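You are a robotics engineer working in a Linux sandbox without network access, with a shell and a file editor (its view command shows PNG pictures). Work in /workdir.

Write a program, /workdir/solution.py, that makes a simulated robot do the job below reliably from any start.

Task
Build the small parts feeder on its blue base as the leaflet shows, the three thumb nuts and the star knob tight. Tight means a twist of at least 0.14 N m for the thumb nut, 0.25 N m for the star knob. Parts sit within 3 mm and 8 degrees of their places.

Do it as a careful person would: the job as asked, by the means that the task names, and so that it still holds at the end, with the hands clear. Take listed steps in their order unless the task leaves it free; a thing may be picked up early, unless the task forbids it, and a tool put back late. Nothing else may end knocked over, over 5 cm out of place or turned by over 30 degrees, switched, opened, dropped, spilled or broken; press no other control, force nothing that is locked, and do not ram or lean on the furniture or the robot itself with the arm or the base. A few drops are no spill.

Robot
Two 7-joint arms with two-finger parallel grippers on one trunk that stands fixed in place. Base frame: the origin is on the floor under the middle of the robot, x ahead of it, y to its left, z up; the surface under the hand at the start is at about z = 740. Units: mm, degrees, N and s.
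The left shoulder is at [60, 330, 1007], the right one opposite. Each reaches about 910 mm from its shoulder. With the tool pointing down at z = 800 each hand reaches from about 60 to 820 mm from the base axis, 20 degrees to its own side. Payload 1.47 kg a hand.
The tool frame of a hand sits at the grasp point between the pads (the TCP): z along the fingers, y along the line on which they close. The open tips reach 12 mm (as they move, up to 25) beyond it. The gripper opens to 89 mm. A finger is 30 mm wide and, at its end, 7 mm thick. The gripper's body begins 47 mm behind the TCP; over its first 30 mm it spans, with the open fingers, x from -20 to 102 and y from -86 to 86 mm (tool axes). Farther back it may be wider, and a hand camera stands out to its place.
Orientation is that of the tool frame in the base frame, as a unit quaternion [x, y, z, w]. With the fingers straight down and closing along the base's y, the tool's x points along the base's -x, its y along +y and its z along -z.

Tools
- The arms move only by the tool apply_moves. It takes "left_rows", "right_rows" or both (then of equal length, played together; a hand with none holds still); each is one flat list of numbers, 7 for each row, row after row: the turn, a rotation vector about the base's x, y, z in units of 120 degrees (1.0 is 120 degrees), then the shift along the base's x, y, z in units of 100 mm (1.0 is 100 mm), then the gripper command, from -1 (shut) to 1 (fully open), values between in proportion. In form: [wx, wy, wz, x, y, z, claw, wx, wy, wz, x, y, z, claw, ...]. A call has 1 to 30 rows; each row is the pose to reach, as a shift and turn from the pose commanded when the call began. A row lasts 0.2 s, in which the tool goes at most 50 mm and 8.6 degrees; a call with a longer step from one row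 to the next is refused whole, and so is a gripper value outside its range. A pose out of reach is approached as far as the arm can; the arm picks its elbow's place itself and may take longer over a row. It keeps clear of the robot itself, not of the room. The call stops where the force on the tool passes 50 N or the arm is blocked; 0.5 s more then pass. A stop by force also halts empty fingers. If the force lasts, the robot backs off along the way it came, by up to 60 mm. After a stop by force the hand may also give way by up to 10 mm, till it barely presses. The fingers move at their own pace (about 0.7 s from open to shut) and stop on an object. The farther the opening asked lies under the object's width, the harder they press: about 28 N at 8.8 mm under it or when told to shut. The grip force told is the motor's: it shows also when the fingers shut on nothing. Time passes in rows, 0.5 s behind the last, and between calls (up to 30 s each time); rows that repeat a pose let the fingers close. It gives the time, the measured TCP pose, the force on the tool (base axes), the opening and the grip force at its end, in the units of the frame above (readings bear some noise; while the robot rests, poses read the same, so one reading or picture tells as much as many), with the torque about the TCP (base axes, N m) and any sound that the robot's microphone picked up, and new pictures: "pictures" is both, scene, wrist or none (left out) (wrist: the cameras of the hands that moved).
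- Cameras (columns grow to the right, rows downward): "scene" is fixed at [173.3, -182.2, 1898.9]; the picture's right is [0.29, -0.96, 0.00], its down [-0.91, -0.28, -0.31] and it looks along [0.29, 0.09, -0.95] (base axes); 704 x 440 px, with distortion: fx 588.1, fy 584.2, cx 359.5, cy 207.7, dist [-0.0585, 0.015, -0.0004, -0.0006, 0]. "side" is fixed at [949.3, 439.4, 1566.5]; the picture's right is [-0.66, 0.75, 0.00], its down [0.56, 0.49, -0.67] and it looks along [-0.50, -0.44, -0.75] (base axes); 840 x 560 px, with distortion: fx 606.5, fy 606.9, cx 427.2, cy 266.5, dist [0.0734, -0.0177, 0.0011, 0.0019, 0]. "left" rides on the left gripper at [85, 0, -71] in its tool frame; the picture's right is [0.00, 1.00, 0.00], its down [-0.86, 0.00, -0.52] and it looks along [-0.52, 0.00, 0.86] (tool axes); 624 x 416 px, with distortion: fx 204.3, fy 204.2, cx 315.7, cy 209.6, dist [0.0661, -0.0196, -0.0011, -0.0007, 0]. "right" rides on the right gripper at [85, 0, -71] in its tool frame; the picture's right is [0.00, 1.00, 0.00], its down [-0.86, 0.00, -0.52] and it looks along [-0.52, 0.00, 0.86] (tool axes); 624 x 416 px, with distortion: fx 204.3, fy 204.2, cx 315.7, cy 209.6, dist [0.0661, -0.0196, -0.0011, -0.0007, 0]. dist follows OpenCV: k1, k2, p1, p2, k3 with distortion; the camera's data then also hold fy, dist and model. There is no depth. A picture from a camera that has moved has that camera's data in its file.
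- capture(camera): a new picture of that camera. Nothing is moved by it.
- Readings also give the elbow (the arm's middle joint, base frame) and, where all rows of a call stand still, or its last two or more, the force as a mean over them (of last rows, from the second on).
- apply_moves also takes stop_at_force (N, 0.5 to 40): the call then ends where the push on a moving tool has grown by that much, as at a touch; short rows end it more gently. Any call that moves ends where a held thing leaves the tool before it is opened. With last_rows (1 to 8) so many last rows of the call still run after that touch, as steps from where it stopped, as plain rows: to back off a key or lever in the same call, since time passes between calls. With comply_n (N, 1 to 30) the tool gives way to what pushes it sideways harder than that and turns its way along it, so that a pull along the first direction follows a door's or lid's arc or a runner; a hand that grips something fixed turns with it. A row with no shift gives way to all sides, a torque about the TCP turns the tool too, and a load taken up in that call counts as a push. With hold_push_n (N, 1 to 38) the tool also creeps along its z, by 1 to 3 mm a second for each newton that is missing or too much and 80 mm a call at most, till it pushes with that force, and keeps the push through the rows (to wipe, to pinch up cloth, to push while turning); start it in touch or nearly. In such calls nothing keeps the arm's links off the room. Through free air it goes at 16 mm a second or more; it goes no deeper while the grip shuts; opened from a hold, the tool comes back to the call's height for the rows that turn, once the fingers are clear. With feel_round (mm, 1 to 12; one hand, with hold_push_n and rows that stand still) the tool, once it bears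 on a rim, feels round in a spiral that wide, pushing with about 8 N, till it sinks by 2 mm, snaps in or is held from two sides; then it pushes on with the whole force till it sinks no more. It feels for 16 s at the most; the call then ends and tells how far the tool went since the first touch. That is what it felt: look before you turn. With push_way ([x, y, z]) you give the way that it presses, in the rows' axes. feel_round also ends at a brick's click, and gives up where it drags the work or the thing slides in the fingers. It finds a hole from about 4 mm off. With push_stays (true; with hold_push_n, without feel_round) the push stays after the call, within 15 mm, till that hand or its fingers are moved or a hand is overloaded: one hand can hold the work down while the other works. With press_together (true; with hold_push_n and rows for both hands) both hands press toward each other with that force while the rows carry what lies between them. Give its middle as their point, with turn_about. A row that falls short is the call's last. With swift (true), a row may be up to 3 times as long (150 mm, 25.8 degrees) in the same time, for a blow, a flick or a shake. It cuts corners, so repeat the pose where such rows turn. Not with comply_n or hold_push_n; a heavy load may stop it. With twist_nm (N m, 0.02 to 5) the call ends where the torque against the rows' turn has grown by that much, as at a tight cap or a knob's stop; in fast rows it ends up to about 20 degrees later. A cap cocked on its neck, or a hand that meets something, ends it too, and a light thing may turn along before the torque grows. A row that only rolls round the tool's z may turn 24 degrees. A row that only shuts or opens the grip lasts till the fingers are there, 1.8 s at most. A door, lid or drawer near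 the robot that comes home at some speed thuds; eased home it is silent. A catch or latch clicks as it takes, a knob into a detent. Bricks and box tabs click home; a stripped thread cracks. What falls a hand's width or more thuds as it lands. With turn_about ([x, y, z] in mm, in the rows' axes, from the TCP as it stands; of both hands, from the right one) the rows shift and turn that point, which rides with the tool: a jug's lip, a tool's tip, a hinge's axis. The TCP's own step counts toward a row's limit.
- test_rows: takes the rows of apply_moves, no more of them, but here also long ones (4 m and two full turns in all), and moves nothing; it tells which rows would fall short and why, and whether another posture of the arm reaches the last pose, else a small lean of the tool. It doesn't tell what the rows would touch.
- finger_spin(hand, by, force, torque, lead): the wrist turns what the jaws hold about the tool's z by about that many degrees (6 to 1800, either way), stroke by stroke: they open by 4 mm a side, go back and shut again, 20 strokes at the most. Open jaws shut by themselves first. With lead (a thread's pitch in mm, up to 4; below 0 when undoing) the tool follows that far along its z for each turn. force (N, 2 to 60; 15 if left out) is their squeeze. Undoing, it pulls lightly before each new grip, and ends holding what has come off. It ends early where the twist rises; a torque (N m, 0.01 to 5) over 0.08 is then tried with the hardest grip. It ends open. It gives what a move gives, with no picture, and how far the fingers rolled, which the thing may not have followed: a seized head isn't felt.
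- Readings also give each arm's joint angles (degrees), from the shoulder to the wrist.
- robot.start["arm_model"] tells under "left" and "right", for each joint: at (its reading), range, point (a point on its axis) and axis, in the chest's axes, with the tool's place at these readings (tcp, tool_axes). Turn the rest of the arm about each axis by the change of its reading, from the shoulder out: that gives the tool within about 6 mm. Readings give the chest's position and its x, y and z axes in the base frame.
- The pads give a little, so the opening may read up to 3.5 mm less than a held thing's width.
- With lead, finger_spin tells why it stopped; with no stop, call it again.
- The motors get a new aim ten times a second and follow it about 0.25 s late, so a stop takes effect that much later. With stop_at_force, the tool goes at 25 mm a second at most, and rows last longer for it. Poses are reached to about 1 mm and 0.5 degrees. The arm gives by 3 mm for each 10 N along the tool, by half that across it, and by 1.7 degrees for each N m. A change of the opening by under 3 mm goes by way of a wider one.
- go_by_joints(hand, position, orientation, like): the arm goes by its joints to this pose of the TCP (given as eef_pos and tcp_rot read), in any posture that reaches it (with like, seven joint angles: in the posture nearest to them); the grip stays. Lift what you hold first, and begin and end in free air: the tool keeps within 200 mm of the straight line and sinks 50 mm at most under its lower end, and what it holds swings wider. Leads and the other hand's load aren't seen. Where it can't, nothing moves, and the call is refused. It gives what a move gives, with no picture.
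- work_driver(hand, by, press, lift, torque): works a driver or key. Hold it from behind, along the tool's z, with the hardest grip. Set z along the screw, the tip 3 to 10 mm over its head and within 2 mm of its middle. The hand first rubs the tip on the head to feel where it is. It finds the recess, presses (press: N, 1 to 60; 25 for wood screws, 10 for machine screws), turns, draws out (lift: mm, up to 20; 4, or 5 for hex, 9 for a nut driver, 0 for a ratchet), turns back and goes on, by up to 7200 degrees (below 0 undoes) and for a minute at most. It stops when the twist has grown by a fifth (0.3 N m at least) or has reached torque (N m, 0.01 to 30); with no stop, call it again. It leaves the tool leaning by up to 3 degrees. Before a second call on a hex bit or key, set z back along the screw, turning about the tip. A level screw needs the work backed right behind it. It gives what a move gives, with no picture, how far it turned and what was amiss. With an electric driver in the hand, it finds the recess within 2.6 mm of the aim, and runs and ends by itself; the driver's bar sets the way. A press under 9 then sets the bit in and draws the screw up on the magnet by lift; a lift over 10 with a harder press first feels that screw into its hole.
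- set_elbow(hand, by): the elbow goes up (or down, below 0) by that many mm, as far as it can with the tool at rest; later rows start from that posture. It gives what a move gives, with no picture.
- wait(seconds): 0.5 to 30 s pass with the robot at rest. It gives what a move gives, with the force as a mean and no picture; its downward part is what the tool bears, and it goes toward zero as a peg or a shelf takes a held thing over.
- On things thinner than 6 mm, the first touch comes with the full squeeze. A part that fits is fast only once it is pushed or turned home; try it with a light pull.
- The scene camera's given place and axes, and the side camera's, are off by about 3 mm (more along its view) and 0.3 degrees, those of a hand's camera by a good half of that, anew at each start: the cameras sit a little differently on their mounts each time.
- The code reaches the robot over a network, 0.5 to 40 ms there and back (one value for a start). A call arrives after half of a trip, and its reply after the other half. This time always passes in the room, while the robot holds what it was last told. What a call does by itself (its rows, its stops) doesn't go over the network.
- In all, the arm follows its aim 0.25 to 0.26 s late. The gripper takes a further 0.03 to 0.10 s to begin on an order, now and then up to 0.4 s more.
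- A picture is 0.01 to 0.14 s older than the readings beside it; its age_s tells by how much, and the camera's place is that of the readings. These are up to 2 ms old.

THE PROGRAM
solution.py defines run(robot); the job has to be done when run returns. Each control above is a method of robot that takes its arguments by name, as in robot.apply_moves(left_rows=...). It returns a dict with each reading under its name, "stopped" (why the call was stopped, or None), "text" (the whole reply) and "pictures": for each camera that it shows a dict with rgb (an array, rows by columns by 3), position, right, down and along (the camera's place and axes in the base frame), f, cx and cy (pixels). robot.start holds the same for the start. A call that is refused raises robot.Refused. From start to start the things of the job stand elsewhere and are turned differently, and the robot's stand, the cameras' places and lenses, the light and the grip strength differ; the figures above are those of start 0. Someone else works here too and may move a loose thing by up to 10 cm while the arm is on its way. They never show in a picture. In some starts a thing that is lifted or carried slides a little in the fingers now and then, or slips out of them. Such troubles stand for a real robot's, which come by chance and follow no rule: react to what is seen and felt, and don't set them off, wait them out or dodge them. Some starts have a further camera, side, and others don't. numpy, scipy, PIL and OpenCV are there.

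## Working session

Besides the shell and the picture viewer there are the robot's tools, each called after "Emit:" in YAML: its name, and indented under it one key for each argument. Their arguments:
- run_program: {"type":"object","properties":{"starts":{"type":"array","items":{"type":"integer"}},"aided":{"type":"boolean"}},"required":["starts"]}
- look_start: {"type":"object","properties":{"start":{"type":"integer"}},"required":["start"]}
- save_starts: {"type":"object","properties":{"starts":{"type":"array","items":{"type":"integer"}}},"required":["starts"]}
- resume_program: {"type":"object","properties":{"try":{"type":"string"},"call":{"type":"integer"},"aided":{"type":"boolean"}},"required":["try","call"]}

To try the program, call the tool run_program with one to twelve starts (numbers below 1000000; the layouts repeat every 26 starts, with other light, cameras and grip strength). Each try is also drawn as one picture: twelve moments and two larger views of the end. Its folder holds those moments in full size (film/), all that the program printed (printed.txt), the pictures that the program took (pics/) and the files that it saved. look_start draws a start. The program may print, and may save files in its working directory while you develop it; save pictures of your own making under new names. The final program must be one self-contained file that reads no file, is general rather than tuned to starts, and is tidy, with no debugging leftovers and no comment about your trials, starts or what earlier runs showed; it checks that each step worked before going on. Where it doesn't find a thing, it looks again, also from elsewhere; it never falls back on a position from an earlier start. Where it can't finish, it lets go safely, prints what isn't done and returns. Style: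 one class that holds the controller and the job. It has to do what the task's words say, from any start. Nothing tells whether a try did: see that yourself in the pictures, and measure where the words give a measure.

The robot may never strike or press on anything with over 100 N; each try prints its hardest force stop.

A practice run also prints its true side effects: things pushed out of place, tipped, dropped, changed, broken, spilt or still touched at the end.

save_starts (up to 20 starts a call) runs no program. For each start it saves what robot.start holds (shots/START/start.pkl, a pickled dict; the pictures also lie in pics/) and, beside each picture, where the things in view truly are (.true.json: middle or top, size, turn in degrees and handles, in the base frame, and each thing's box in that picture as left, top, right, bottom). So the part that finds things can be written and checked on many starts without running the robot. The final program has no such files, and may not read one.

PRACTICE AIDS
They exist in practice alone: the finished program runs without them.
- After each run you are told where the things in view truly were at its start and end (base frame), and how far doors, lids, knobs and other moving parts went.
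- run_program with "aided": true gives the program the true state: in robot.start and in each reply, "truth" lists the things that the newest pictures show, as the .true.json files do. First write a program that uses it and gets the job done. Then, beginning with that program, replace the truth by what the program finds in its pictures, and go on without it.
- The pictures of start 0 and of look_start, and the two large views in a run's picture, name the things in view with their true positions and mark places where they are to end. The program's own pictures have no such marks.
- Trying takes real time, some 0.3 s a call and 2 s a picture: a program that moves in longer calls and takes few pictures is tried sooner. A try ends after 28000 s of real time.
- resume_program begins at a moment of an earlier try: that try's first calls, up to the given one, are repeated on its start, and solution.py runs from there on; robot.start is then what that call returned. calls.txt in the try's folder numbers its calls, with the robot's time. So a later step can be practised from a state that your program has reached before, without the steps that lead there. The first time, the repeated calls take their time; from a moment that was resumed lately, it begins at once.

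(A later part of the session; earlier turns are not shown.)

```bash
cd /workdir; cat src/d_search.py src/e_job.py
```

```text
# ---------------------------------------------------------------- finding a model in pictures

SPIRAL = np.arange(160)
DIRECTIONS = (turn(2, 137.508 * SPIRAL) @ turn(1, np.degrees(np.arccos(1 - (SPIRAL + 0.5) / 80))))[:, :, 2]
BENCH = np.array([(170, -680), (980, 680)])
CHANCE_EDGE = 0.12


def draw_evenly(rows, weights, count):
    """So many rows, picked in proportion to the weights."""
    marks = (np.arange(count) * 0.618034 + 0.3) % 1 * weights.sum()
    return rows[np.searchsorted(np.cumsum(weights), marks)] if len(rows) else np.zeros((count, rows.shape[1]))


def surface_points(model, count):
    return draw_evenly(model.surface[:, :3], model.surface[:, 6], count)


def homogeneous(vectors, last):
    return np.vstack([vectors.T, np.full(len(vectors), last)]).astype(np.float32)


def sketch(model, eye, count, blockers=(), place=pose()):
    """Samples of what an eye sees of a model: surface points, edge points and edge directions; the
    surface points' materials; and the whole area and length that the samples stand for."""
    edges, surface = seen_edges(model, eye, blockers, place), seen_surface(model, eye, blockers, place)
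    length = edges[:, 6] * np.sqrt(1.000001 - dot(edges[:, 3:6], unit(eye - edges[:, :3])) ** 2)
    area = surface[:, 6] * dot(surface[:, 3:6], unit(eye - surface[:, :3]))
    edges, surface = draw_evenly(edges, length, count), draw_evenly(surface, area, count)
    samples = np.array([homogeneous(surface[:, :3], 1), homogeneous(edges[:, :3], 1), homogeneous(edges[:, 3:6], 0)])
    return samples, surface[:, 7].astype(np.int32), np.array([area.sum(), length.sum()])


def aspects(model):
    """The model's sketches from all directions, and their mean area and length."""
    if not model.aspects:
        sketches = [sketch(model, model.centre + way * (300 + model.radius), 64) for way in DIRECTIONS]
        samples, materials, sizes = map(np.array, zip(*sketches))
        model.aspects = samples, materials, sizes, sizes.mean(0)
    return model.aspects


def in_picture(view, poses, samples):
    """Homogeneous picture coordinates of groups of samples, for each pose."""
    return np.moveaxis((view.lens @ inverse(view.pose)[:3] @ poses).astype(np.float32)[:, None] @ samples, 0, 2)


def edge_match(view, points, directions, blur):
    """For each pose, how strongly the picture shows the sampled edges within blur pixels."""
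    columns, rows = points[:2] / np.maximum(points[2], 1)
    x, y = directions[0] - columns * directions[2], directions[1] - rows * directions[2]
    field = edge_field(view, columns, rows, blur)
    return ((field[..., 0] * (y * y - x * x) - 2 * field[..., 1] * x * y) / (x * x + y * y + 1e-6)).mean(1)


def evidence(model, view, poses, samples, materials, sizes, blur):
    """How well a view bears out a sketch at each pose, and how much of the model it shows."""
    surface, points, directions = in_picture(view, poses, samples)
    scale = view.focal / max(surface[2, :, 0].mean(), 60)
    bins = sample(view.bins, *surface[:2] / np.maximum(surface[2], 1))
    area, length = np.transpose(sizes / aspects(model)[3]) * min(scale, 1.2) ** 2
    colour, shown = VOTES.take(materials * VOTES.shape[1] + bins).mean(1), (bins > 0).mean(1)
    lines = edge_match(view, points, directions, blur * scale) - CHANCE_EDGE * shown
    return 2 * lines * length + colour * area, shown * area


def rate(model, poses, views, blur, count=64):
    """The evidence for each of many poses; edges may be about blur mm off."""
    samples, materials, sizes, _ = aspects(model)
    total, centres = np.zeros(len(poses)), poses[:, :3, :3] @ model.centre + poses[:, :3, 3]
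    for view in views:
        columns, rows, depth = project(view, centres)
        margin, (height, width) = model.radius * view.focal / depth / 2, view.free.shape
        inside = np.flatnonzero((np.minimum(columns, rows) > -margin) & (np.maximum(columns - width, rows - height) < margin) & (depth > 40))
        for first in range(0, len(inside), 600):
            chosen = inside[first:first + 600]
            way = (view.pose[:3, 3] - centres[chosen])[:, None] @ poses[chosen, :3, :3]
            side = (way[:, 0] @ DIRECTIONS.T).argmax(1)
            total[chosen] += evidence(model, view, poses[chosen], samples[side, ..., :count], materials[side, :count], sizes[side], blur)[0]
    return total


def judge(model, place, views, blockers=(), blur=0.3):
    """The evidence for one pose with all that hides it taken into account, and how much of it shows."""
    total = np.zeros(2)
    for view in views:
        seen = sketch(model, apply(inverse(place), view.pose[:3, 3]), 256, blockers, place)
        total += np.ravel(evidence(model, view, place[None], *seen, blur))
    return total


def surrounded(model, place, views):
    """How much the table round a thing has the thing's own colour."""
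    around = pose(*apply(place, model.centre)[:2], TABLE)
    grid = polygon(model.radius + 8, 0, 32, around)[None]
    return colour_layer(views, model.mark, grid).clip(0).mean() if model.mark else 0


def nearest_views(views, point, count):
    """The views that show a point largest."""
    views = [view for view in views if sample(view.free, *project(view, point[None])[:2])[0]]
    return sorted(views, key=lambda view: norm(view.pose[:3, 3] - point) / view.focal)[:count]


def spread_over(rotations, anchor, spots):
    """All poses with one of the rotations that put a point of the model at one of the spots."""
    poses = np.tile(np.eye(4, dtype=np.float32), (len(rotations), len(spots), 1, 1))
    poses[..., :3, :3] = rotations[:, None]
    poses[..., :3, 3] = spots - (rotations @ anchor)[:, None]
    return poses.reshape(-1, 4, 4)


def lowest(model, poses):
    """The height of the model's lowest point at each pose."""
    return (poses[..., 2, :3] @ model.corners.T).min(-1) + poses[..., 2, 3]


def distinct(model, poses, scores, count, apart):
    """The best poses that lie so many mm apart from each other."""
    order = np.argsort(scores)[:-4000:-1]
    probes = model.centre + np.eye(3)[0 if model.period in (360, None) else 2:] * model.radius * 0.6
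    marks = (np.vstack([model.centre, probes]) @ poses[order, :3, :3].transpose(0, 2, 1) + poses[order, None, :3, 3])
    chosen, left = [], np.ones(len(order), bool)
    while left.any() and len(chosen) < count:
        chosen.append(left.argmax())
        left &= norm(marks - marks[chosen[-1]]).max(1) > apart
    return poses[order[chosen]].astype(float)


def climb(model, seeds, views, blurs, freedom, floor=None):
    """Improve poses by rounds of small random changes. Freedom weighs shifts and turns in the model's axes."""
    random = np.random.default_rng(0)
    pivot = pose(*model.centre)
    for blur in blurs:
        size = blur * np.asarray(freedom) * np.repeat([0.8, 70 / model.radius], 3)
        changes = np.array([pivot @ twist(v) @ inverse(pivot) for v in random.normal(size=(48, 6)) * size])
        changes[0] = np.eye(4)
        trials = seeds[:, None] @ changes
        if floor is not None:
            trials[..., 2, 3] += np.maximum(floor - lowest(model, trials), 0)
        scores = rate(model, trials.reshape(-1, 4, 4), views, blur).reshape(len(seeds), -1)
        seeds = trials[np.arange(len(seeds)), scores.argmax(1)]
    return seeds, scores.max(1)


def colour_layer(views, material, grid):
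    """How far the views agree that the points of a grid have a material's colour."""
    votes, weights = 0, 0.3
    for view in views:
        columns, rows, depth = project(view, grid)
        bins = sample(view.bins, columns, rows)
        weight = np.minimum(view.focal / depth, 1) * (bins > 0)
        votes, weights = votes + weight * VOTES[MATERIALS.index(material), bins].clip(-0.3), weights + weight
    return cv2.GaussianBlur(votes / weights, (0, 0), 1.5)


def table_span(views):
    """The near right and the far left corner of the table."""
    grid = grid_over(BENCH, 5, TABLE)
    bare = cv2.morphologyEx((colour_layer(views, "table", grid) > 0.05).astype(np.uint8), cv2.MORPH_OPEN, np.ones((5, 5)))
    xs, ys = grid[0, bare.mean(0) > 0.2, 0], grid[bare.mean(1) > 0.2, 0, 1]
    return np.array([(xs.min(), ys.min()), (xs.max(), ys.max())])


def attitudes(model, tumbled):
    """Rotations to try for a thing that stands upright, or that may have fallen over."""
    step = min(900 / model.radius, 22.5)
    if model.period is None:
        return turn(2, middles(-12, 12, step)[0])
    if not tumbled:
        return turn(2, middles(0, model.period or 1, step)[0])
    leans = [turn(1, a) for a in range(0, 181 if model.period < 360 else 360, 30 if model.period else 45)]
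    leans += [turn(0, a) for a in (60, 90, 120, -60, -90, -120) if model.period >= 180]
    return np.array([turn(2, yaw) @ rotation for yaw in middles(0, 360, step)[0] for rotation in leans])


def anchor_of(model):
    """The point of a model that is searched for: the middle of its marking colour, or its centre."""
    if not model.mark:
        return model.centre
    marked = model.surface[model.surface[:, 7] == MATERIALS.index(model.mark)]
    return np.average(marked[:, :3], 0, marked[:, 6])


def likely_spots(model, views, area, others, count, heights=(0,)):
    """The likeliest places for a model's anchor, if it rests at one of the heights above the table."""
    anchor = anchor_of(model)
    if model.mark:
        levels = np.unique(np.add.outer(heights, range(6, 50, 8)) // 8 * 8 + 6)
        grids = np.array([grid_over(area, 3, TABLE + level) for level in levels])
        layers = [colour_layer(views, model.mark, grid) for grid in grids]
        layers = np.array([layer - cv2.blur(layer, (35, 35)).clip(0) for layer in layers])
        best = layers.max(0)
        peaks = (layers == best) & (best == cv2.dilate(best, np.ones((13, 13)))) & (best > 0.02)
        spots = grids[peaks][np.argsort(-layers[peaks])]
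    else:
        step = np.clip(model.radius / 9, 4, 14)
        grid = np.vstack([grid_over(area, step, TABLE + anchor[2] + z).reshape(-1, 3) for z in heights])
        fixture = model.period is None
        poses = spread_over(attitudes(model, False)[::2] if fixture else np.eye(3)[None], anchor, grid)
        probes = surface_points(model, int(model.radius / 10)) @ poses[:, :3, :3].transpose(0, 2, 1) + poses[:, None, :3, 3]
        inside = distance(others, probes.reshape(-1, 3)).reshape(len(poses), -1) < (4 if fixture else -1)
        poses = poses[inside.mean(1) < 0.15]
        seeds = distinct(model, poses, rate(model, poses, views, step * 0.4, 40 if fixture else 16), 12 * count, 2 * step)
        seeds, scores = climb(model, seeds, views, step * np.array([0.5, 0.3]), (1, 1, 0, 0, 0, fixture))
        poses = distinct(model, seeds, scores, count, model.radius / 3)
        spots = poses[:, :3, :3] @ anchor + poses[:, :3, 3]
    return spots[distance(others, spots) > -1][:count]


def best_along(model, place, views, moves):
    """Of a series of turns or slides, the one at which the few edges that tell them apart match best."""
    edges = model.edges
    way = unit(apply(inverse(moves[0]) @ moves[1], edges[:, :3]) - edges[:, :3])
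    telling = draw_evenly(edges, edges[:, 6] * (np.abs(dot(way, edges[:, 3:6])) < 0.9) * (norm(edges[:, 7:10]) == 0), 150)
    samples = np.array([homogeneous(telling[:, :3], 1), homogeneous(telling[:, 3:6], 0)])
    poses, total = place @ np.array(moves), 0
    for view in views:
        scale = view.focal / norm(view.pose[:3, 3] - apply(place, model.centre))
        total += min(scale, 1.2) ** 2 * edge_match(view, *in_picture(view, poses, samples), scale * model.radius ** 0.5 / 8)
    return poses[np.argmax(total)]


def polish(model, place, views, blockers=(), reaches=(3, 2, 1.5, 1, 0.7)):
    """Refine a loose thing's pose, and set it level if it stands."""
    spin = 0.01 if model.period == 0 else 15
    if model.period is None:
        reaches = (12, 8, 6, 4) + reaches
    if model.radius < 60:
        place = refine(model, place, views, reaches, (8, 8, 8, 15, 15, spin), blockers)
    if lean(place) > 9:
        return place
    place = pose(*apply(place, model.centre), yaw=bearing(place[:, 0])) @ pose(*-model.centre)
    return refine(model, place, views, reaches, (8, 8, 8 if model.period is not None else 0.3, 0.3, 0.3, spin), blockers)


def doubt(model, place, others):
    """What speaks against a pose by itself: it floats, lies inside the table or is not upright."""
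    points = apply(place, model.corners)
    low = points[:, 2].min()
    feet = points[points[:, 2] < low + 1.5]
    gap = max(TABLE - low, 0)
    while gap < 9 and low - gap > TABLE + 0.5 and distance(others, feet - (0, 0, gap)).min() > 0.5:
        gap += 0.5
    return 0.06 * max(gap - 1, 0) + 0.05 * (lean(place) > 9) + 0.1 * (lean(place) > 120 and model.period > 0)


def best_of(model, poses, views, others, step, freedom, count):
    """The few poses that match best, after they have been improved and refined."""
    seeds = distinct(model, poses, rate(model, poses, views, step * 0.5, 24), 4 * count, step * 1.2)
    seeds, scores = climb(model, seeds, views, step * np.array([0.5, 0.4, 0.3, 0.2]), freedom, TABLE - 1)
    return [polish(model, seed, views, others) for seed in distinct(model, seeds, scores, count, 3)]


def find_at(model, spot, views, others):
    """The best pose for a model whose anchor is near a spot, and how well the pictures agree with it."""
    views, anchor = nearest_views(views, spot, 7 if model.period is not None else 16), anchor_of(model)
    step = np.clip(model.radius / 7, 4, 12)
    window = spot + grid_over(np.outer((-1, 1), (1, 1)) * step * (1 + (model.radius > 35)), step).reshape(-1, 3)
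    small, places = model.radius < 60, []
    for tumbled in (False, True)[:1 + bool(model.mark)]:
        poses = spread_over(attitudes(model, tumbled), anchor, window)
        poses[:, 2, 3] += (TABLE - lowest(model, poses)).clip(0)
        places += best_of(model, poses, views, others, step, (1, 1, small, tumbled, tumbled, 1), 2 + tumbled)
    if model.mark:
        flip = pose(*anchor, roll=180) @ pose(*-anchor)
        places += [polish(model, place @ flip, views, others) for place in places[1:4]]
    elif model.period is None:
        for way in ((0, 1), (1, 0)):
            slides = [pose(*np.multiply(way, length)) for length in range(-200, 200, 2)]
            places += [polish(model, best_along(model, place, views, slides), views, others) for place in places[-2:]]
    elif model.period:
        turns = [pose(yaw=angle) for angle in range(model.period)]
        places += [polish(model, best_along(model, place, views, turns), views, others) for place in places]
    ratings = np.array([judge(model, place, views, others) for place in places])
    doubts = np.array([doubt(model, place, others) for place in places])
    best = np.argmax(ratings[:, 0] - doubts * ratings[:, 1].max())
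    total, shown = ratings[best]
    return places[best], total / (shown + 0.3) - doubts[best] - surrounded(model, places[best], views)


# ---------------------------------------------------------------- grips and steps

ROUND, QUARTERS = range(0, 360, 30), range(0, 360, 90)
PITCHES = range(-180, 180, 15)


def pinch(point, width, yaw, depth, pitch=0, shift=0, cost=0, fits=False, roll=0):
    """A tool pose in a part's frame. The pads close on a point, with the tips so deep beyond it and their
    middle shifted aside. Only a grip that fits is used to put the part into the feeder."""
    tool = pose(*point, yaw=yaw, roll=roll) @ pose(pitch=pitch) @ DOWN @ pose(x=shift, z=depth - tip_depth(width))
    return Record(pose=tool, point=np.array(point, float), width=width, yaw=yaw, fits=fits, cost=cost + (shift / 10) ** 2)


def from_above(point, width, yaws, depths, shifts=(0,), cost=0, pitches=(0, -12, 12, -25, 25)):
    return [pinch(point, width, yaw, depth, pitch, shift, cost + 0.5 * (depths[0] - depth) + abs(pitch) / 4, True)
            for yaw in yaws for depth in depths for shift in shifts for pitch in pitches]


def from_all_sides(point, width, yaws, depths=(9, 6, 4), cost=0):
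    return [pinch(point, width, yaw, depth, pitch, shift, cost + 0.4 * (depths[0] - depth))
            for yaw in yaws for depth in depths for pitch in PITCHES for shift in (0, -6, 6, -11, 11)]


def when_lying(point, width, yaws, roll=0):
    """Shallow grips for drawing a lying part out of a tight place; rolled by 90 degrees, they close on its ends."""
    return [pinch(point, width, yaw, depth, pitch, shift, 3 - 0.4 * depth, roll=roll)
            for yaw in yaws for depth in (5, 2, -0.5) for pitch in PITCHES[::2] for shift in (0, -6, 6, -11, 11)]


def by_the_rim(radius, height, wall, bearings, depths):
    return [grip for angle in bearings for grip in from_above(
        turn(2, angle) @ (radius, 0, height), wall, (angle + 90, angle - 90), depths)]


def tool_grips(reach, height):
    """Grips for a track tool whose arm ends so far from its body's middle, at that height."""
    return (from_above((0, 0, 28), 18, (0,), (8, 4.5), (4.5, 8)) + from_above((0, 0, 28), 18, (180,), (8, 4.5), (-4.5, -8))
            + from_all_sides((0, 0, 24), 18, (0, 180)) + from_all_sides(((reach - 9) / 2, 0, height), reach + 9, (90, 270), cost=1)
            + when_lying((0, 0, 17), 34, (0, 180), 90) + when_lying((0, 0, 4), 18, (90, 270)))


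# entry: the height above its seat at which a part meets its counterpart; push: the force that seats it;
# leans: the leans at which it may be let go on the table; sure: the match that confirms it in close pictures.
PARTS = {
    "magnet coil": Record(
        grips=from_above((0, 0, 60), 20, (0, 180), (5.5, 2)) + from_above((0, 0, 60), 26.6, (90, 270), (5.5, 2), cost=1)
        + from_all_sides((0, 0, 32), 27, (0, 180)) + from_all_sides((0, 0, 32), 34.4, (90, 270)),
        entry=12, push=15, leans=(0,), sure=0.5),
    "spring pack": Record(
        grips=from_above((6.3, 0, 63), 22, (0, 180), (9, 5), (0, -6, 6)) + from_above((6.3, 0, 63), 19.7, (90, 270), (6,), cost=1)
        + from_all_sides((6.3, 0, 63), 22, (0, 180)) + from_all_sides((6.3, 0, 63), 19.7, (90, 270))
        + when_lying((0, 0, 8), 33, (90, 270)) + when_lying((6.3, 0, 63), 19.7, (90, 270)),
        entry=12, push=15, leans=(0,), sure=0.25),
    "drive plate": Record(
        grips=from_above((0, 0, 22), 40.4, ROUND, (9, 7)) + from_all_sides((0, 0, 22), 40.4, ROUND, (6,)),
        entry=18.7, push=10, leans=(0,), sure=0.7),
    "thumb nut": Record(
        grips=from_above((0, 0, 9), 18.8, ROUND, (3, 1.5), pitches=(0,)) + from_all_sides((0, 0, 9), 18.8, ROUND, (6, 4))
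        + when_lying((0, 0, 7.4), 14.7, (0, 180), 90) + when_lying((0, 0, 9), 18.8, QUARTERS),
        entry=12.3, push=5, leans=(0, 15, 90, 105), sure=0.5, lead=1.0, twist=0.2),
    "drive cover": Record(
        grips=by_the_rim(80.7, 83, 3, ROUND, (4.7, 2)), entry=11.7, push=10, leans=(0,), sure=0.7),
    "feeder bowl": Record(
        grips=by_the_rim(80, 36, 3.5, (*range(60, 160, 20), 207, 270, 335), (14, 8, 3)), entry=4.5, push=10, leans=(0,), sure=0.5),
    "centre cone": Record(
        grips=from_above((0, 0, 5), 54.2, ROUND, (3, 0)) + from_all_sides((0, 0, 5), 54.2, ROUND, (6, 3)),
        entry=39, push=5, leans=(0, 15, 90, 105), sure=0.9),
    "clamp washer": Record(
        grips=from_above((0, 0, 1.5), 27.8, ROUND, (4, 1)), entry=21, push=3, leans=(0,), sure=0.4),
    "star knob": Record(
        grips=from_above((0, 0, 23), 37.8, range(0, 360, 60), (8,), pitches=(0,)) + from_all_sides((0, 0, 23), 37.8, range(0, 360, 60)),
        entry=18, push=5, leans=(0, 90, 105), sure=0.35, lead=1.5, twist=0.36),
    "light gate": Record(grips=tool_grips(34.2, 25), entry=14.5, push=15, leans=(0,), sure=0.6),
    "air jet": Record(grips=tool_grips(25.5, 26), entry=14.5, push=15, leans=(0,), sure=0.6),
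    "track wiper": Record(grips=tool_grips(27, 22), entry=14.5, push=15, leans=(0,), sure=0.6),
}
# The leaflet's steps: each part with its seat in the frame of the feeder base.
STEPS = ([("magnet coil", pose(z=22))] + [("spring pack", raised(pocket, 22)) for pocket in POCKETS]
         + [("drive plate", pose(z=92.3))] + [("thumb nut", raised(pocket @ STUD, 98.7)) for pocket in POCKETS]
         + [("drive cover", pose(z=22.3)), ("feeder bowl", pose(z=124.3)), ("centre cone", pose(z=128)),
            ("clamp washer", pose(z=146)), ("star knob", pose(z=149))]
         + [(name, raised(lug, 146.3) @ pose(yaw=180)) for name, lug in zip(PINS, LUGS)][::-1])
SEARCH_ORDER = ["drive cover", "feeder bowl", "drive plate", "holders", "magnet coil", "spring pack", "light gate",
                "track wiper", "air jet", "thumb nut", "centre cone", "star knob", "clamp washer"]
WASHER_POST = pose(z=16)
TRUNK = np.array([(0, y, 1007, 125) for y in (-130, 0, 130)] + [(0, 0, z, 80) for z in range(700, 1400, 70)])


def facing_out(x, y, z, tilt=0):
    """A tool pose with the camera on the far side, the fingers tilted away from the robot."""
    return pose(x, y, z, pitch=-tilt) @ pose(yaw=180) @ DOWN


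def alike(model, place):
    """The poses in which a model looks as it does at a pose."""
    return [place @ pose(yaw=angle) for angle in range(0, 360, model.period or 30)]


def squared(model, place):
    """A pose that looks the same, with a round thing's y axis level."""
    return place @ pose(yaw=bearing(place[2, :2])) if model.period == 0 and 9 < lean(place) < 171 else place


def workable(tool):
    """Whether the fingers point downward and close along a nearly level line."""
    return tool[2, 2] < -0.17 and abs(tool[2, 1]) < 0.6


def cheaper(best, pickup, leave, goal, extra=0):
    """The better of a move and a new one, which takes a thing by that pickup and leaves it at the goal."""
    if leave is None:
        return best
    cost = pickup.cost + leave.cost + extra + np.abs(leave.joints - pickup.take.joints).max() / 150
    return best if best and best.cost <= cost else Record(**{**vars(pickup), "cost": cost}, leave=leave, goal=goal)


def vantages(hand, point, reach):
    """Tool poses whose camera has a point well in its picture from about so far off, and a cost for each."""
    outward = bearing(point - SHOULDER[hand])
    rotations = [(turn(2, outward) @ turn(1, -tilt) @ turn(2, yaw) @ DOWN[:3, :3], tilt)
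                 for tilt in (0, 20, 40) for yaw in range(0, 360, 45)]
    ways = [turn(2, outward + angle) @ turn(1, slant)[:, 2] for slant in (15, 30, 45) for angle in ROUND]
    return [(frame(rotation, point + way * reach * far - rotation @ HAND_CAMERA[:3, 3]), tilt / 30 + 4 * (far - 1))
            for rotation, tilt in rotations for way in ways for far in (1, 1.25, 1.6, 2.1)
            if way @ rotation @ HAND_CAMERA[:3, 2] < -0.85]


class FeederBuilder:
    """Looks, plans and moves; build() does the job."""

    def __init__(self, robot):
        self.robot, self.reading = robot, dict(robot.start)
        self.aim = {hand: self.tool(hand) for hand in HANDS}
        self.claw = dict.fromkeys(HANDS, OPEN)
        self.mounts = {camera: np.eye(4) for camera in robot.start["pictures"]}
        self.tints = {}
        self.things = []
        self.base = self.held = None
        self.hand = HANDS[0]
        self.area = BENCH
        self.floor = TABLE + 100
```

```bash
cd /workdir; cat src/m_motion.py src/n_look.py
```

```text
    # ------------------------------------------------------------ moving

    def note(self, reply):
        self.reading.update(reply)
        return reply

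    def tool(self, hand=None):
        """The measured pose of a TCP, by default the working hand's."""
        hand = hand or self.hand
        return frame(Rotation.from_quat(self.reading[f"{hand}_tcp_rot"]).as_matrix(), self.reading[f"{hand}_eef_pos"])

    def joints(self, hand=None):
        return np.array(self.reading[f"{hand or self.hand}_joint angles"])

    def opening(self, hand=None):
        return float(np.clip(self.reading[f"{hand or self.hand}_opening"], 0, OPEN))

    def send(self, path, **options):
        """Play a list of tool poses. True if nothing stopped it."""
        hand = self.hand
        for first in range(0, len(path), 30):
            rows = [[*step[3:] / 120, *step[:3] / 100, 2 * self.claw[hand] / OPEN - 1]
                    for step in (difference(goal, self.aim[hand]) for goal in path[first:first + 30])]
            reply = self.note(self.robot.apply_moves(**{f"{hand}_rows": np.ravel(rows).tolist()}, **options))
            self.aim[hand] = path[first:first + 30][-1]
            if reply["stopped"] or "hold_push_n" in options or "comply_n" in options:
                self.aim[hand] = self.tool()
            if reply["stopped"]:
                return False
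        return True

    def glide(self, goal, step=30, **options):
        """Move the tool along a straight line, so many mm a row. True if nothing stopped it."""
        start = self.aim[self.hand]
        change = difference(goal, start)
        count = int(max(norm(change[:3]) / step, norm(change[3:]) / 8)) + 1
        return self.send([between(start, goal, (i + 1) / count) for i in range(count)], **options)

    def shift(self, way, step=30, **options):
        return self.glide(shifted(self.aim[self.hand], way), step, **options)

    def stay(self, rows=1, **options):
        return self.send([self.aim[self.hand]] * rows, **options)

    def set_claw(self, opening):
        self.claw[self.hand] = float(np.clip(opening, 0, OPEN))
        self.stay()

    def settle(self, goal, tolerance, point=(0, 0, 0)):
        """Correct the tool's pose until a point that rides with it reads as at the goal; the joints stick a little."""
        lead = pose(*point)
        for _ in range(5):
            error = difference(goal @ lead, self.tool() @ lead)
            if norm(error[:2]) < tolerance and abs(error[2]) < 2 * tolerance and norm(error[3:]) < 2 * tolerance:
                return
            aim, error = self.aim[self.hand] @ lead, np.clip(0.8 * error, -4, 4)
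            self.send([frame(twist(error)[:3, :3] @ aim[:3, :3], aim[:3, 3] + error[:3]) @ inverse(lead)])

    def swing_to(self, goal, joints):
        """Go to a pose by the joints. True if the hand got there."""
        try:
            reply = self.note(self.robot.go_by_joints(
                hand=self.hand, position=goal[:3, 3].tolist(), like=joints.tolist(),
                orientation=Rotation.from_matrix(goal[:3, :3]).as_quat().tolist()))
        except self.robot.Refused:
            return False
        self.aim[self.hand] = self.tool() if reply["stopped"] else goal
        return not reply["stopped"]

    # ------------------------------------------------------------ keeping clear

    def solids(self, *but):
        """The solids of all known things that are not in the hand, but for those given."""
        return [s for thing in self.others(*but) for s in moved(thing.model.solids, thing.pose)]

    def others(self, *but):
        return [thing for thing in self.things if not any(thing is other for other in (self.held, *but))]

    def cloud(self, *but):
        """A search tree of points on those things."""
        return cKDTree(np.vstack([np.zeros((1, 3))] + [apply(thing.pose, thing.model.cloud) for thing in self.others(*but)]))

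    def load_balls(self):
        """Balls that cover the working hand and what it holds, in the tool frame."""
        balls = hand_balls(max(self.opening(), self.claw[self.hand]))
        if not self.held:
            return balls
        points = apply(self.held.grasp, self.held.model.cloud)
        points = points[np.unique(points // 12, axis=0, return_index=True)[1]]
        return np.vstack([balls, np.c_[points, np.full(len(points), 7)]])

    def room(self, joints, balls, cloud):
        """The least distance of the working arm, with those balls on its tool, from everything else."""
        bends, tool = skeleton(self.hand, joints)
        own = np.c_[apply(tool, balls[:, :3]), balls[:, 3]]
        robot = np.vstack([TRUNK, arm_balls(skeleton(OTHER[self.hand], self.joints(OTHER[self.hand]))[0])])
        gaps = norm(own[:, None, :3] - robot[:, :3]) - own[:, 3:] - robot[:, 3]
        own = np.vstack([own, arm_balls(bends)])
        nearest = cloud.query(own[:, :3], distance_upper_bound=150)[0]
        return min(gaps.min(), (np.minimum(nearest, own[:, 2] - self.floor) - own[:, 3]).min())

    def free_way(self, start, end, balls, cloud):
        """Whether the joints can go evenly from one posture to another."""
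        count = int(np.abs(end - start) @ (12, 10, 8, 9, 4, 5, 2) / 18) + 3
        way = np.linspace(start, end, count)
        needed = min(15, self.room(start, balls, cloud) - 2, self.room(end, balls, cloud) - 2)
        tips = np.array([skeleton(self.hand, joints)[1][:3, 3] for joints in way])
        if norm(tips - np.linspace(tips[0], tips[-1], count)).max() > 170 or tips[:, 2].min() < tips[[0, -1], 2].min() - 40:
            return False
        return all(self.room(joints, balls, cloud) >= needed for joints in way[1:-1])

    def routes(self, goal):
        """Lists of poses that lead to a goal, the short ones first."""
        here, side = self.aim[self.hand], -SIDE[self.hand]
        top = max(here[2, 3], goal[2, 3])

        def above(place, height, back=0):
            return shifted(place, (*unit(SHOULDER[self.hand] - place[:3, 3])[:2] * back, height - place[2, 3]))

        yield [goal]
        for lift, back in ((20, 0), (70, 0), (70, 50), (140, 0), (140, 80)):
            first, second = above(here, top + lift, back), above(goal, top + lift, back)
            yield from ([first, goal], [second, goal], [above(between(here, goal, 0.5), top + lift, back), goal], [first, second, goal])
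        for home in (facing_out(380, 250 * side, 1060), facing_out(450, 330 * side, 1120, 30), PARK[self.hand]):
            first, second = above(here, here[2, 3] + 90, 40), above(goal, goal[2, 3] + 90, 40)
            yield from ([home, goal], [first, home, goal], [home, second, goal], [first, home, second, goal])

    def travel(self, goal):
        """Go to a pose through free air. True if the hand got there."""
        balls, cloud = self.load_balls(), self.cloud()
        for _ in range(4):
            for route in self.routes(goal):
                way = [self.joints()] + [posture(self.hand, place) for place in route]
                if all(joints is not None for joints in way) and all(
                        self.free_way(a, b, balls, cloud) for a, b in zip(way, way[1:])):
                    if all(self.swing_to(place, joints) for place, joints in zip(route, way[1:])):
                        return True
                    break
            self.shift((0, 0, 25), stop_at_force=15)
        return False

    def hover_over(self, place):
        """The lowest pose over another at which the hand and its load are in free air."""
        balls, cloud = self.load_balls(), self.cloud()
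        best = (-np.inf, raised(place, 30))
        for height in range(30, 260, 15):
            joints = posture(self.hand, raised(place, height))
            room = -np.inf if joints is None else self.room(joints, balls, cloud)
            if room > best[0]:
                best = room, raised(place, height)
            if room > 14:
                break
        return best[1]

    def rise(self):
        self.glide(self.hover_over(self.aim[self.hand]))

    def use(self, hand):
        """Let a hand do the work from now on, with the other one out of the way."""
        if hand != self.hand:
            self.park()
            self.hand = hand

    def park(self):
        if norm(self.aim[self.hand][:3, 3] - PARK[self.hand][:3, 3]) > 5 and not self.travel(PARK[self.hand]):
            raise RuntimeError(f"the {self.hand} hand finds no free way back")

    # ------------------------------------------------------------ looking

    def picture(self, camera):
        """A raw view, with the solids of the robot that may cover parts of it."""
        view = bare_view(camera, self.robot.capture(camera=camera)["pictures"][camera])
        view.pose, view.covers = view.given @ self.mounts[camera], []
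        for hand in HANDS:
            view.covers += moved(gripper(round(self.opening(hand)))[:10 if hand == camera else None], self.tool(hand))
            bends = skeleton(hand, self.joints(hand))[0]
            view.covers += [ring(0, 85, (-50, norm(b - a) + 50), "white", frame(swing((0, 0, 1), b - a), a))
                            for a, b in zip(bends, bends[1:]) if hand != camera]
        return view

    def snap(self):
        """A view from the working hand, once it rests."""
        self.stay()
        return develop(self.picture(self.hand), self.tints[self.hand])

    def sweep(self, places):
        """Raw views from places given for the left hand; the right one takes their mirror images."""
        views = []
        for hand in (self.hand, OTHER[self.hand]):
            self.use(hand)
            for x, y, tilt in places:
                for z in range(945, 1100, 50):
                    place = facing_out(x, -SIDE[hand] * y, z, tilt)
                    joints = posture(hand, place)
                    if joints is not None and self.room(joints, self.load_balls(), self.cloud()) > 25 and self.travel(place):
                        self.stay()
                        views.append(self.picture(hand))
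                        break
        self.park()
        return views + [self.picture(camera) for camera in self.mounts if camera not in HANDS]

    def overview(self, aside=0):
        """New views of the whole table."""
        near, far = self.area[0, 0] + 130 + aside, min(self.area[0, 0] + 330 + aside, 690)
        views = self.sweep([(near, 400 - aside, 0), (far, 400 - aside, 22), (far, 130 - aside, 22), (near, 130 - aside, 0)])
        return [develop(view, self.tints[view.camera]) for view in views]

    def look_at(self, thing, count):
        """Close views of a thing from directions well apart."""
        point, points = apply(thing.pose, thing.model.centre), apply(thing.pose, surface_points(thing.model, 24))
        self.claw[self.hand] = OPEN
        balls, cloud, blockers, views = self.load_balls(), self.cloud(), self.solids(thing), []
        places, costs = map(np.array, zip(*vantages(self.hand, point, 105 + thing.model.radius)))
        eyes = (places @ HAND_CAMERA)[:, :3, 3]
        for _ in range(count):
            here, options = self.aim[self.hand], []
            guesses = costs + norm(places[:, :3, 3] - here[:3, 3]) / 300 + angle_between(places[:, :3, 0], here[:3, 0]) / 70
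            for view in views:
                guesses += np.maximum(55 - angle_between(eyes - point, view.pose[:3, 3] - point), 0) / 8
            for index in np.argsort(guesses):
                joints = posture(self.hand, places[index])
                if joints is not None and self.room(joints, balls, cloud) > 18:
                    covered = hidden(blockers + moved(gripper(OPEN)[:10], places[index]), points, eyes[index]).mean()
                    options.append((guesses[index] + 5 * covered + strain(joints) / 3 + np.abs(joints - self.joints()).max() / 120, index))
                if len(options) == 30:
                    break
            if any(self.travel(places[index]) for _, index in sorted(options)[:3]):
                views.append(self.snap())
        return views

    def spot(self, name, views, area, count=1, heights=(0,)):
        """New things of one kind that the views may show, the likeliest first."""
        model, others, things = SHAPES[name], self.solids(), []
        spots = likely_spots(model, views, area, others, count + 2, heights)
        for place, quality in sorted((find_at(model, spot, views, others) for spot in spots), key=lambda found: -found[1]):
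            if all(norm(apply(place, model.centre) - apply(thing.pose, model.centre)) > 0.6 * model.radius for thing in things):
                things.append(Record(name=name, model=model, pose=place, quality=quality, seat=None, grasp=None))
        return things

    def calibrate(self, views):
        """Correct the mounts of the hands' cameras, and the place of the base, by views of it from all round."""
        close = []
        for hand in (self.hand, OTHER[self.hand]):
            self.use(hand)
            target = apply(self.base.pose, (0, 0, 34))
            outward = pose(yaw=bearing(target - SHOULDER[hand]))
            for yaw, tilt, reach in ((-130, 0, 230), (-45, -15, 200), (45, -15, 230), (130, 0, 200)):
                for extra, farther in itertools.product((0, -15, -30), (0, 40)):
                    turned = outward @ pose(pitch=extra) @ pose(yaw=180 + yaw) @ pose(pitch=tilt) @ DOWN
                    place = shifted(turned, target - apply(turned @ HAND_CAMERA, (0, 0, reach + farther)))
                    joints = posture(hand, place)
                    if joints is not None and self.room(joints, self.load_balls(), self.cloud()) > 5 and self.travel(place):
                        close.append(self.snap())
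                        break
        model = self.base.model
        start = raised(self.base.pose, TABLE - self.base.pose[2, 3])
        self.base.pose = refine(model, start, close, (4, 3, 2, 1.5, 1, 0.7, 0.7), (20, 20, 0.1, 0.3, 0.3, 20), mounts=self.mounts)
        fixed = [view for view in views if view.camera not in HANDS]
        refine(model, self.base.pose, fixed, (12, 8, 5, 3, 2, 1), (0.01,) * 6, mounts=self.mounts)
        for view in views:
            view.pose = view.given @ self.mounts[view.camera]
        return close

    def survey(self):
        """Find the table, the base, the fixtures and all parts."""
        self.use(OTHER[self.hand])
        views = self.sweep([(340, 400, 0), (400, 130, 15)])
        self.tints = {camera: np.median([table_colour(view) for view in views if view.camera == camera], 0) for camera in self.mounts}
        views = [develop(view, self.tints[view.camera]) for view in views]
        self.area = table_span(views)
        for name in ("feeder base", "leaflet"):
            self.things += self.spot(name, views, self.area)[:1]
        self.base = self.things[0]
        views = self.calibrate(views) + self.overview()
        self.area = table_span(views)
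        self.things[1:] = []
        self.things += self.spot("leaflet", views, self.area)[:1]
        for name in SEARCH_ORDER:
            count = max(1, sum(name == part for part, _ in STEPS))
            area = self.area
            if name == "clamp washer":
                area = (self.named("holders")[0].pose @ WASHER_POST)[:2, 3] + [(-8, -8), (8, 8)]
            self.things += self.spot(name, views, area, count, (16,) if name == "clamp washer" else (0,))[:count]
        self.floor = TABLE

    def named(self, name):
        """The loose things of one kind."""
        return [thing for thing in self.things if thing.name == name and thing.seat is None]

    def inspect(self, thing):
        """Look closely at a thing and correct its pose. Gives the views."""
        model, views = thing.model, self.look_at(thing, 3)
        place, thing.quality = find_at(model, apply(thing.pose, anchor_of(model)), views, self.solids(thing))
        if thing.quality > PARTS[thing.name].sure:
            thing.pose = place
        return views

    def locate(self, thing):
        """Make sure of a loose thing's pose; where it is gone, search near by and then everywhere."""
        sure = PARTS[thing.name].sure
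        views = self.inspect(thing)
        last = thing.pose[:2, 3]
        for aside in (None, 0, 60, -40):
            if thing.quality > sure:
                return
            self.things = self.others(thing)
            area = np.clip(last + [(-160, -160), (160, 160)], *self.area) if aside is None else self.area
            views = views if aside is None else self.overview(aside)
            guesses = self.spot(thing.name, views, area)
            self.things.append(thing)
            for guess in guesses:
                if thing.quality <= sure and guess.quality > sure / 3:
                    thing.pose = guess.pose
                    self.use(self.nearest_hand(thing.pose))
                    self.inspect(thing)
        if thing.quality <= sure:
            raise RuntimeError(f"the {thing.name} is not to be found")

    def nearest_hand(self, place):
        return min(HANDS, key=lambda hand: norm(place[:3, 3] - SHOULDER[hand]) - 60 * (hand == self.hand))
```

```bash
cd /workdir; cat src/o_plan.py src/p_work.py; cat plantest.py ev.py
```

```text
    # ------------------------------------------------------------ planning

    def effort(self, hand, tool, grip, cloud):
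        """What it costs a hand to work at a pose, and how wide it may open there; None if it cannot."""
        tips = lowest_tip(tool, grip.width)
        joints = posture(hand, tool) if lowest_corner(tool) > TABLE + 6 and tips > TABLE + 0.45 else None
        if joints is None or posture(hand, raised(tool, 70)) is None:
            return None
        arm = arm_balls(skeleton(hand, joints)[0])
        if (np.minimum(cloud.query(arm[:, :3])[0], arm[:, 2] - TABLE) - arm[:, 3]).min() < 5:
            return None
        points, options = apply(inverse(tool), cloud.data[norm(cloud.data - apply(tool, (0, 0, -90))) < 200]), []
        back = np.array([0, 0, BACK_OFF])
        passed = np.vstack([points + way for way in (0, back / 2, back, back - 25 * tool[2, :3], back - 60 * tool[2, :3])])
        shut = finger_room(grip.width, points)
        for gap in (7, 4, 2.5) if shut > 0.4 else ():
            room = min(shut, finger_room(grip.width + 2 * gap, passed))
            if room > 0.4:
                options.append((strain(joints) / 2 + 4 / (0.5 + room) + 4 / gap + 1 / (0.5 + tips - TABLE), grip.width + 2 * gap))
            if room > min(3, shut - 0.1):
                break
        return Record(cost=min(options)[0], opening=min(options)[1], joints=joints, tool=tool) if options else None

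    def pickups(self, thing, grip, cloud):
        """The ways to take a thing by a grip, one for each hand that can."""
        tool, own = thing.pose @ grip.pose, apply(inverse(grip.pose), thing.model.cloud)
        for hand in HANDS if workable(tool) else ():
            take = self.effort(hand, tool, grip, cloud)
            if take and finger_room(take.opening, np.vstack([own, own + (0, 0, BACK_OFF)])) > 0.5:
                cost = grip.cost + take.cost + 6 * abs(tool[2, 1]) + 0.7 * (hand != self.hand)
                yield Record(hand=hand, grip=grip, take=take, cost=cost)

    def plan_fit(self, thing, seat, *but):
        """The best way to take a thing straight to its seat, or None."""
        cloud, known, best = self.cloud(thing, *but), {}, None
        for grip in sorted((grip for grip in PARTS[thing.name].grips if grip.fits), key=lambda grip: grip.cost):
            if best and grip.cost > best.grip.cost and grip.cost + 4 > best.cost:
                break
            for move, place in itertools.product(self.pickups(thing, grip, cloud), alike(thing.model, seat)):
                tool = place @ grip.pose
                key = (move.hand, *tool.round(1).ravel())
                if key not in known:
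                    known[key] = self.effort(move.hand, tool, grip, cloud)
                best = cheaper(best, move, known[key], place)
        return best

    def free_spots(self, thing, cloud, hand):
        """Bare places on the table for a hand to put a thing, in reach of the hand nearest to the base; and their costs."""
        grid = grid_over(self.area + np.outer((1, -1), (1, 1)) * (35 + thing.model.radius / 2), 10, TABLE).reshape(-1, 3)
        room = cKDTree(cloud.data[:, :2]).query(grid[:, :2])[0] - 0.9 * thing.model.radius
        builder = min(HANDS, key=lambda name: norm(SHOULDER[name] - self.base.pose[:3, 3]))
        own, other = (norm((grid - SHOULDER[name])[:, :2]) for name in (hand, builder))
        costs = 120 / np.maximum(room, 1) + (norm(grid - thing.pose[:3, 3]) + norm(grid - self.base.pose[:3, 3])) / 400
        costs += np.maximum(own - 680, 0) / 30 + np.maximum(other - 620, 0) / 30
        usable = np.flatnonzero((room > 12) & (np.minimum(own, other) > 230) & (own < 830) & (other < 690))
        spots = []
        for index in usable[np.argsort(costs[usable])]:
            if len(spots) < 14 and all(norm(grid[index] - spot) > 60 for spot, _ in spots):
                spots.append((grid[index], costs[index]))
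        return spots

    def releases(self, thing, grip):
        """Poses over the origin in which a thing can be let go, and their costs; last of all, as it lies now."""
        now = lean(thing.pose)
        turns = [(pose(pitch=tilt * sign) @ pose(yaw=-grip.yaw), tilt % 90 / 10 + 20 * (tilt > 45))
                 for tilt in PARTS[thing.name].leans for sign in (1, -1) if tilt == 0 < sign or 0 < tilt < now - 40]
        for place, cost in turns + [(frame(thing.pose[:3, :3], (0, 0, 0)), 40)] * int(now > 9):
            tool = place @ grip.pose
            if workable(tool):
                rest = 0.5 - lowest(thing.model, place)
                height = max(rest, 1.5 - lowest_tip(tool, grip.width), 7 - lowest_corner(tool))
                if height < rest + 6:
                    yield raised(place, height), cost + (height - rest) / 1.5 + 2 * (1 + tool[2, 2])

    def plan_rest(self, thing, *but):
        """The best way to put a thing on a free spot, upright or nearer to it, or None."""
        cloud, best = self.cloud(thing, *but), None
        spots = {hand: self.free_spots(thing, cloud, hand) for hand in HANDS}
        ends = [(cost + 2 * (1 + (thing.pose @ grip.pose)[2, 2]), grip, place) for grip in PARTS[thing.name].grips
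                if workable(thing.pose @ grip.pose) for place, cost in self.releases(thing, grip)]
        for cost, grip, place in sorted(ends, key=lambda end: end[0] + end[1].cost):
            if best and cost + grip.cost + 8 > best.cost:
                break
            for move in self.pickups(thing, grip, cloud):
                for (spot, toll), yaw in itertools.product(spots[move.hand], ROUND):
                    if best is None or cost + move.cost + toll + 2.5 < best.cost:
                        goal = pose(*spot, yaw=yaw) @ place
                        best = cheaper(best, move, self.effort(move.hand, goal @ grip.pose, grip, cloud), goal, cost + toll)
        return best

    # ------------------------------------------------------------ handling

    def holding(self):
        return abs(self.opening() - self.held.grip.width + 1) < max(3, 0.12 * self.held.grip.width)

    def pick(self, thing, move):
        """Take a thing and lift it clear. True if it is in the hand."""
        self.use(move.hand)
        tool = move.take.tool
        ready = tool @ pose(z=-BACK_OFF)
        if not self.travel(self.hover_over(ready)):
            return False
        view = self.snap()
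        self.set_claw(move.take.opening)
        self.glide(ready)
        self.settle(ready, 0.6)
        if not self.shift(tool[:3, 2] * BACK_OFF, 5, stop_at_force=8):
            self.shift(-tool[:3, 2] * BACK_OFF)
            self.rise()
            return False
        self.settle(tool, 0.6)
        miss = apply(inverse(self.tool()), apply(thing.pose, move.grip.point)) - apply(inverse(move.grip.pose), move.grip.point)
        self.set_claw(0)
        self.held, thing.grip, thing.grasp = thing, move.grip, shifted(inverse(move.grip.pose), miss * (1, 0, 1))
        self.snap()
        if self.holding():
            self.shift((0, 0, 12), 4, stop_at_force=25)
            self.rise()
        if self.holding():
            return True
        self.let_go(move.take.opening)
        return False

    def let_go(self, opening):
        """Open the hand and draw it back into free air."""
        thing, self.held = self.held, None
        thing.pose = self.tool() @ thing.grasp
        self.set_claw(opening)
        self.shift(-self.tool()[:3, 2] * BACK_OFF, 8)
        self.rise()

    def set_down(self, thing, move):
        tool = move.goal @ inverse(thing.grasp)
        if not self.travel(self.hover_over(tool)):
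            raise RuntimeError(f"no free way to put the {thing.name} down")
        self.glide(raised(tool, 10))
        self.settle(raised(tool, 10), 0.8)
        self.shift((0, 0, -10.5), 3, stop_at_force=5)
        self.let_go(move.leave.opening)

    def check_grasp(self, view):
        thing = self.held
        place = self.tool() @ thing.grasp
        pivot = frame(thing.grip.pose[:3, :3], thing.grip.point)
        found = refine(thing.model, place, [view], (3, 2, 1.5, 1, 0.7), (2, 0.3, 2, 0.5, 3, 0.5), view.covers[:8], pivot=pivot)
        return difference(inverse(self.tool()) @ found @ pivot, thing.grasp @ pivot)

    def insert(self, thing, move):
        """Put the held part into its seat."""
        part, seat = PARTS[thing.name], move.goal
        tool = seat @ inverse(thing.grasp)
        if not self.travel(self.hover_over(raised(tool, part.entry - 15))):
            raise RuntimeError(f"no free way to the seat of the {thing.name}")
        self.check_grasp(self.snap())
        ready = raised(tool, part.entry + 4)
        self.glide(ready, 15)
        self.settle(ready, 0.25, thing.grasp[:3, 3])
        self.snap()

        def gap():
            return self.tool()[2, 3] - tool[2, 3]

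        threaded = hasattr(part, "lead")
        stop = 4 if thing.name == "clamp washer" else -2
        self.shift((0, 0, stop - part.entry - 4), 2, stop_at_force=5)
        if gap() > max(stop, 0) + 2 and not threaded:
            self.stay(3, hold_push_n=10, feel_round=3, push_way=[0, 0, -1])
        if stop < 0:
            self.stay(6, hold_push_n=part.push, push_way=[0, 0, -1])
        if threaded:
            self.snap()
            for _ in range(6):
                reply = self.note(self.robot.finger_spin(hand=self.hand, by=1800, force=15, torque=part.twist, lead=part.lead))
                self.aim[self.hand] = self.tool()
                if "twist" in str(reply["stopped"]) or gap() < 0.5:
                    break
        self.snap()
        self.let_go(move.leave.opening)

    def fit(self, name, seat):
        """Carry out one step of the leaflet."""
        for _ in range(8):
            place = self.base.pose @ seat
            options = [(self.plan_fit(thing, place), thing) for thing in self.named(name)]
            move, thing = min(options, key=lambda option: option[0].cost if option[0] else 1000 + lean(option[1].pose))
            self.use(move.hand if move else self.nearest_hand(thing.pose))
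            self.locate(thing)
            thing.pose = squared(thing.model, thing.pose)
            move = self.plan_fit(thing, place)
            if move:
                if self.pick(thing, move):
                    self.insert(thing, move)
                    self.verify(thing, move.goal)
                    return
            else:
                move = self.plan_rest(thing)
                if not move:
                    raise RuntimeError(f"the {name} cannot be gripped where it lies")
                if self.pick(thing, move):
                    self.set_down(thing, move)
        raise RuntimeError(f"the {name} would not go in")

    def verify(self, thing, goal):
        views = self.look_at(thing, 3)
        self.base.pose = refine(self.base.model, self.base.pose, views, (2, 1.5, 1, 0.7), (1, 1, 0.1, 0.1, 0.1, 1), self.solids(self.base))
        thing.pose = refine(thing.model, goal, views, (3, 2, 1.5, 1, 0.7), (3, 3, 3, 2, 2, 5 if thing.model.period else 0.01), self.solids(thing))
        thing.seat = inverse(self.base.pose) @ thing.pose

    def build(self):
        done = 0
        try:
            self.survey()
            for name, seat in STEPS:
                self.fit(name, seat)
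                done += 1
        except (RuntimeError, self.robot.Refused) as trouble:
            print(f"Stopped: {trouble}. Not done: {', '.join(name for name, _ in STEPS[done:])}.")
        self.park()


def run(robot):
    FeederBuilder(robot).build()
from lib import *
import pickle,sys,time,ds
np.set_printoptions(suppress=True,precision=1,linewidth=200)
def brief(T): return f"[{T[0,3]:.0f} {T[1,3]:.0f} {T[2,3]:.0f} y{bearing(T[:,0]):.0f} t{lean(T):.0f}]"
class R:
    Refused=KeyError
    start=dict(pictures={})
for h in HANDS:
    R.start.update({h+'_eef_pos':PARK[h][:3,3],h+'_tcp_rot':Rotation.from_matrix(PARK[h][:3,:3]).as_quat(),h+'_joint angles':posture(h,PARK[h]),h+'_opening':89})
for s in map(int,sys.argv[1:]):
    b=FeederBuilder(R);b.floor=TABLE
    for n,P,q in pickle.load(open(f'v/found{s}.pkl','rb')): b.things.append(Record(name=n,model=SHAPES[n],pose=P,quality=q,seat=None,grasp=None))
    b.base=b.things[0];w=b.named('holders')[0].pose[:2,3];b.area=w+[(-80,-405),(600,765)]
    print('==',s)
    for name,seat in STEPS:
        for leg in range(4):
            t0=time.time();place=b.base.pose@seat
            for t in b.named(name): t.pose=squared(t.model,t.pose)
            opts=[(b.plan_fit(t,place),t) for t in b.named(name)]
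            m,t=min(opts,key=lambda o:o[0].cost if o[0] else 1000+lean(o[1].pose));fit=bool(m)
            if not m: m=b.plan_rest(t)
            if not m: print(name,'NO PLAN',brief(t.pose),f'{time.time()-t0:.1f}s');break
            if not fit or m.cost>9 or time.time()-t0>4 or 'v' in globals(): print(name,'fit' if fit else 'REST',brief(t.pose),m.hand,f'c{m.cost:.1f} g{m.grip.cost:.1f} w{m.grip.width} take{brief(m.take.tool)} c{m.take.cost:.1f} o{m.take.opening:.0f} leave{brief(m.leave.tool)} c{m.leave.cost:.1f} goal{brief(m.goal)} {time.time()-t0:.1f}s',flush=True)
            b.hand=m.hand;t.pose=m.goal
            if fit: break
            tl=lean(t.pose);want=0 if tl<30 else 90
            if abs(tl-want)>1: t.pose=pose(*t.pose[:3,3])@frame(swing(t.pose[:3,2],unit(t.pose[:3,2]*(1,1,0)) if want else (0,0,1))@t.pose[:3,:3],(0,0,0))
            t.pose=raised(t.pose,TABLE-lowest(t.model,t.pose))
        t.pose=m.goal if m and fit else place;t.seat=seat
from vdev import *
import pickle
O={**pickle.load(open('boot0.pkl','rb')),**pickle.load(open('boot1.pkl','rb'))}
ORDER=[('feeder base',1),('leaflet',1),('drive cover',1),('feeder bowl',1),('drive plate',1),('holders',1),('magnet coil',1),('spring pack',3),('light gate',1),('track wiper',1),('air jet',1),('thumb nut',3),('centre cone',1),('star knob',1),('clamp washer',1)]
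def placed(m,T): return [solid(s.kind,s.size,s.material,T@s.place,False) for s in m.solids]
for s in map(int,sys.argv[1:]):
    V,T=views_of(s)
    for v in V: v.pose=v.given@O[s]['mounts'][v.camera]
    if os.environ.get('NOSIDE'): V=[v for v in V if v.camera!='side']
    area=table_span(V);others=[];found=[];line=f'{s} {area.tolist()} ';t00=time.time()
    w=[t for t in T if t['name']=='clamp washer'][0]['centre']
    for n,k in ORDER:
        m=SHAPES[n];t0=time.time()
        if n=='clamp washer': spots=[apply([P for a,P,q in found if a=='holders'][0],(0,0,17.5))]
        else: spots=likely_spots(m,V,area,others,k+2)
        t1=time.time()
        near=lambda p:[o for o in others if norm(o.place[:3,3]-p)<norm(o.size)+150]
        c=sorted([find_at(m,p,V,near(p)) for p in spots],key=lambda c:-c[1]);keep=[]
        for P,q in c:
            if all(norm(apply(P,m.centre)-apply(K,m.centre))>m.radius*.6 for K,_ in keep): keep.append((P,q))
        line+=f'\n  {n}: '
        for P,q in keep[:k]:
            others+=placed(m,P);found.append((n,P,q));ctr=apply(P,m.centre)
            tt=[t for t in T if t['name'].endswith(n)]
            if tt:
                t=min(tt,key=lambda t:norm(ctr-t['centre']));e=norm(ctr-t['centre'])
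                dy=wrap((bearing(P[:,0])-t['yaw']-180*(n in PINS))*360/m.period)*m.period/360 if m.period and t['tilt']<20 else 0
                line+=f'q{q:.2f} e{e:.1f} t{lean(P):.0f}/{t["tilt"]} y{dy:.0f}'+(' BAD' if e>(8 if n=='feeder bowl' else 3) or abs(lean(P)-t['tilt'])>8 or abs(dy)>6 else '')+'; '
            else: line+=f'q{q:.2f} {(P[:3,3]-(w[0],w[1],740)).round(1)} {bearing(P[:,0]):.1f} t{lean(P):.0f}; '
        line+=f' next {[round(float(q),2) for P,q in keep[k:]]} ({t1-t0:.1f}+{time.time()-t1:.1f}s)'
    print(line,round(time.time()-t00),flush=True)
    pickle.dump(found,open(f'v/found{s}.pkl','wb'))
    geo.wr(f'v/f{s}.png',overlay(V[0],[(SHAPES[n],P) for n,P,q in found],2))
import resource;print('peak MB',resource.getrusage(0).ru_maxrss//1024)
```

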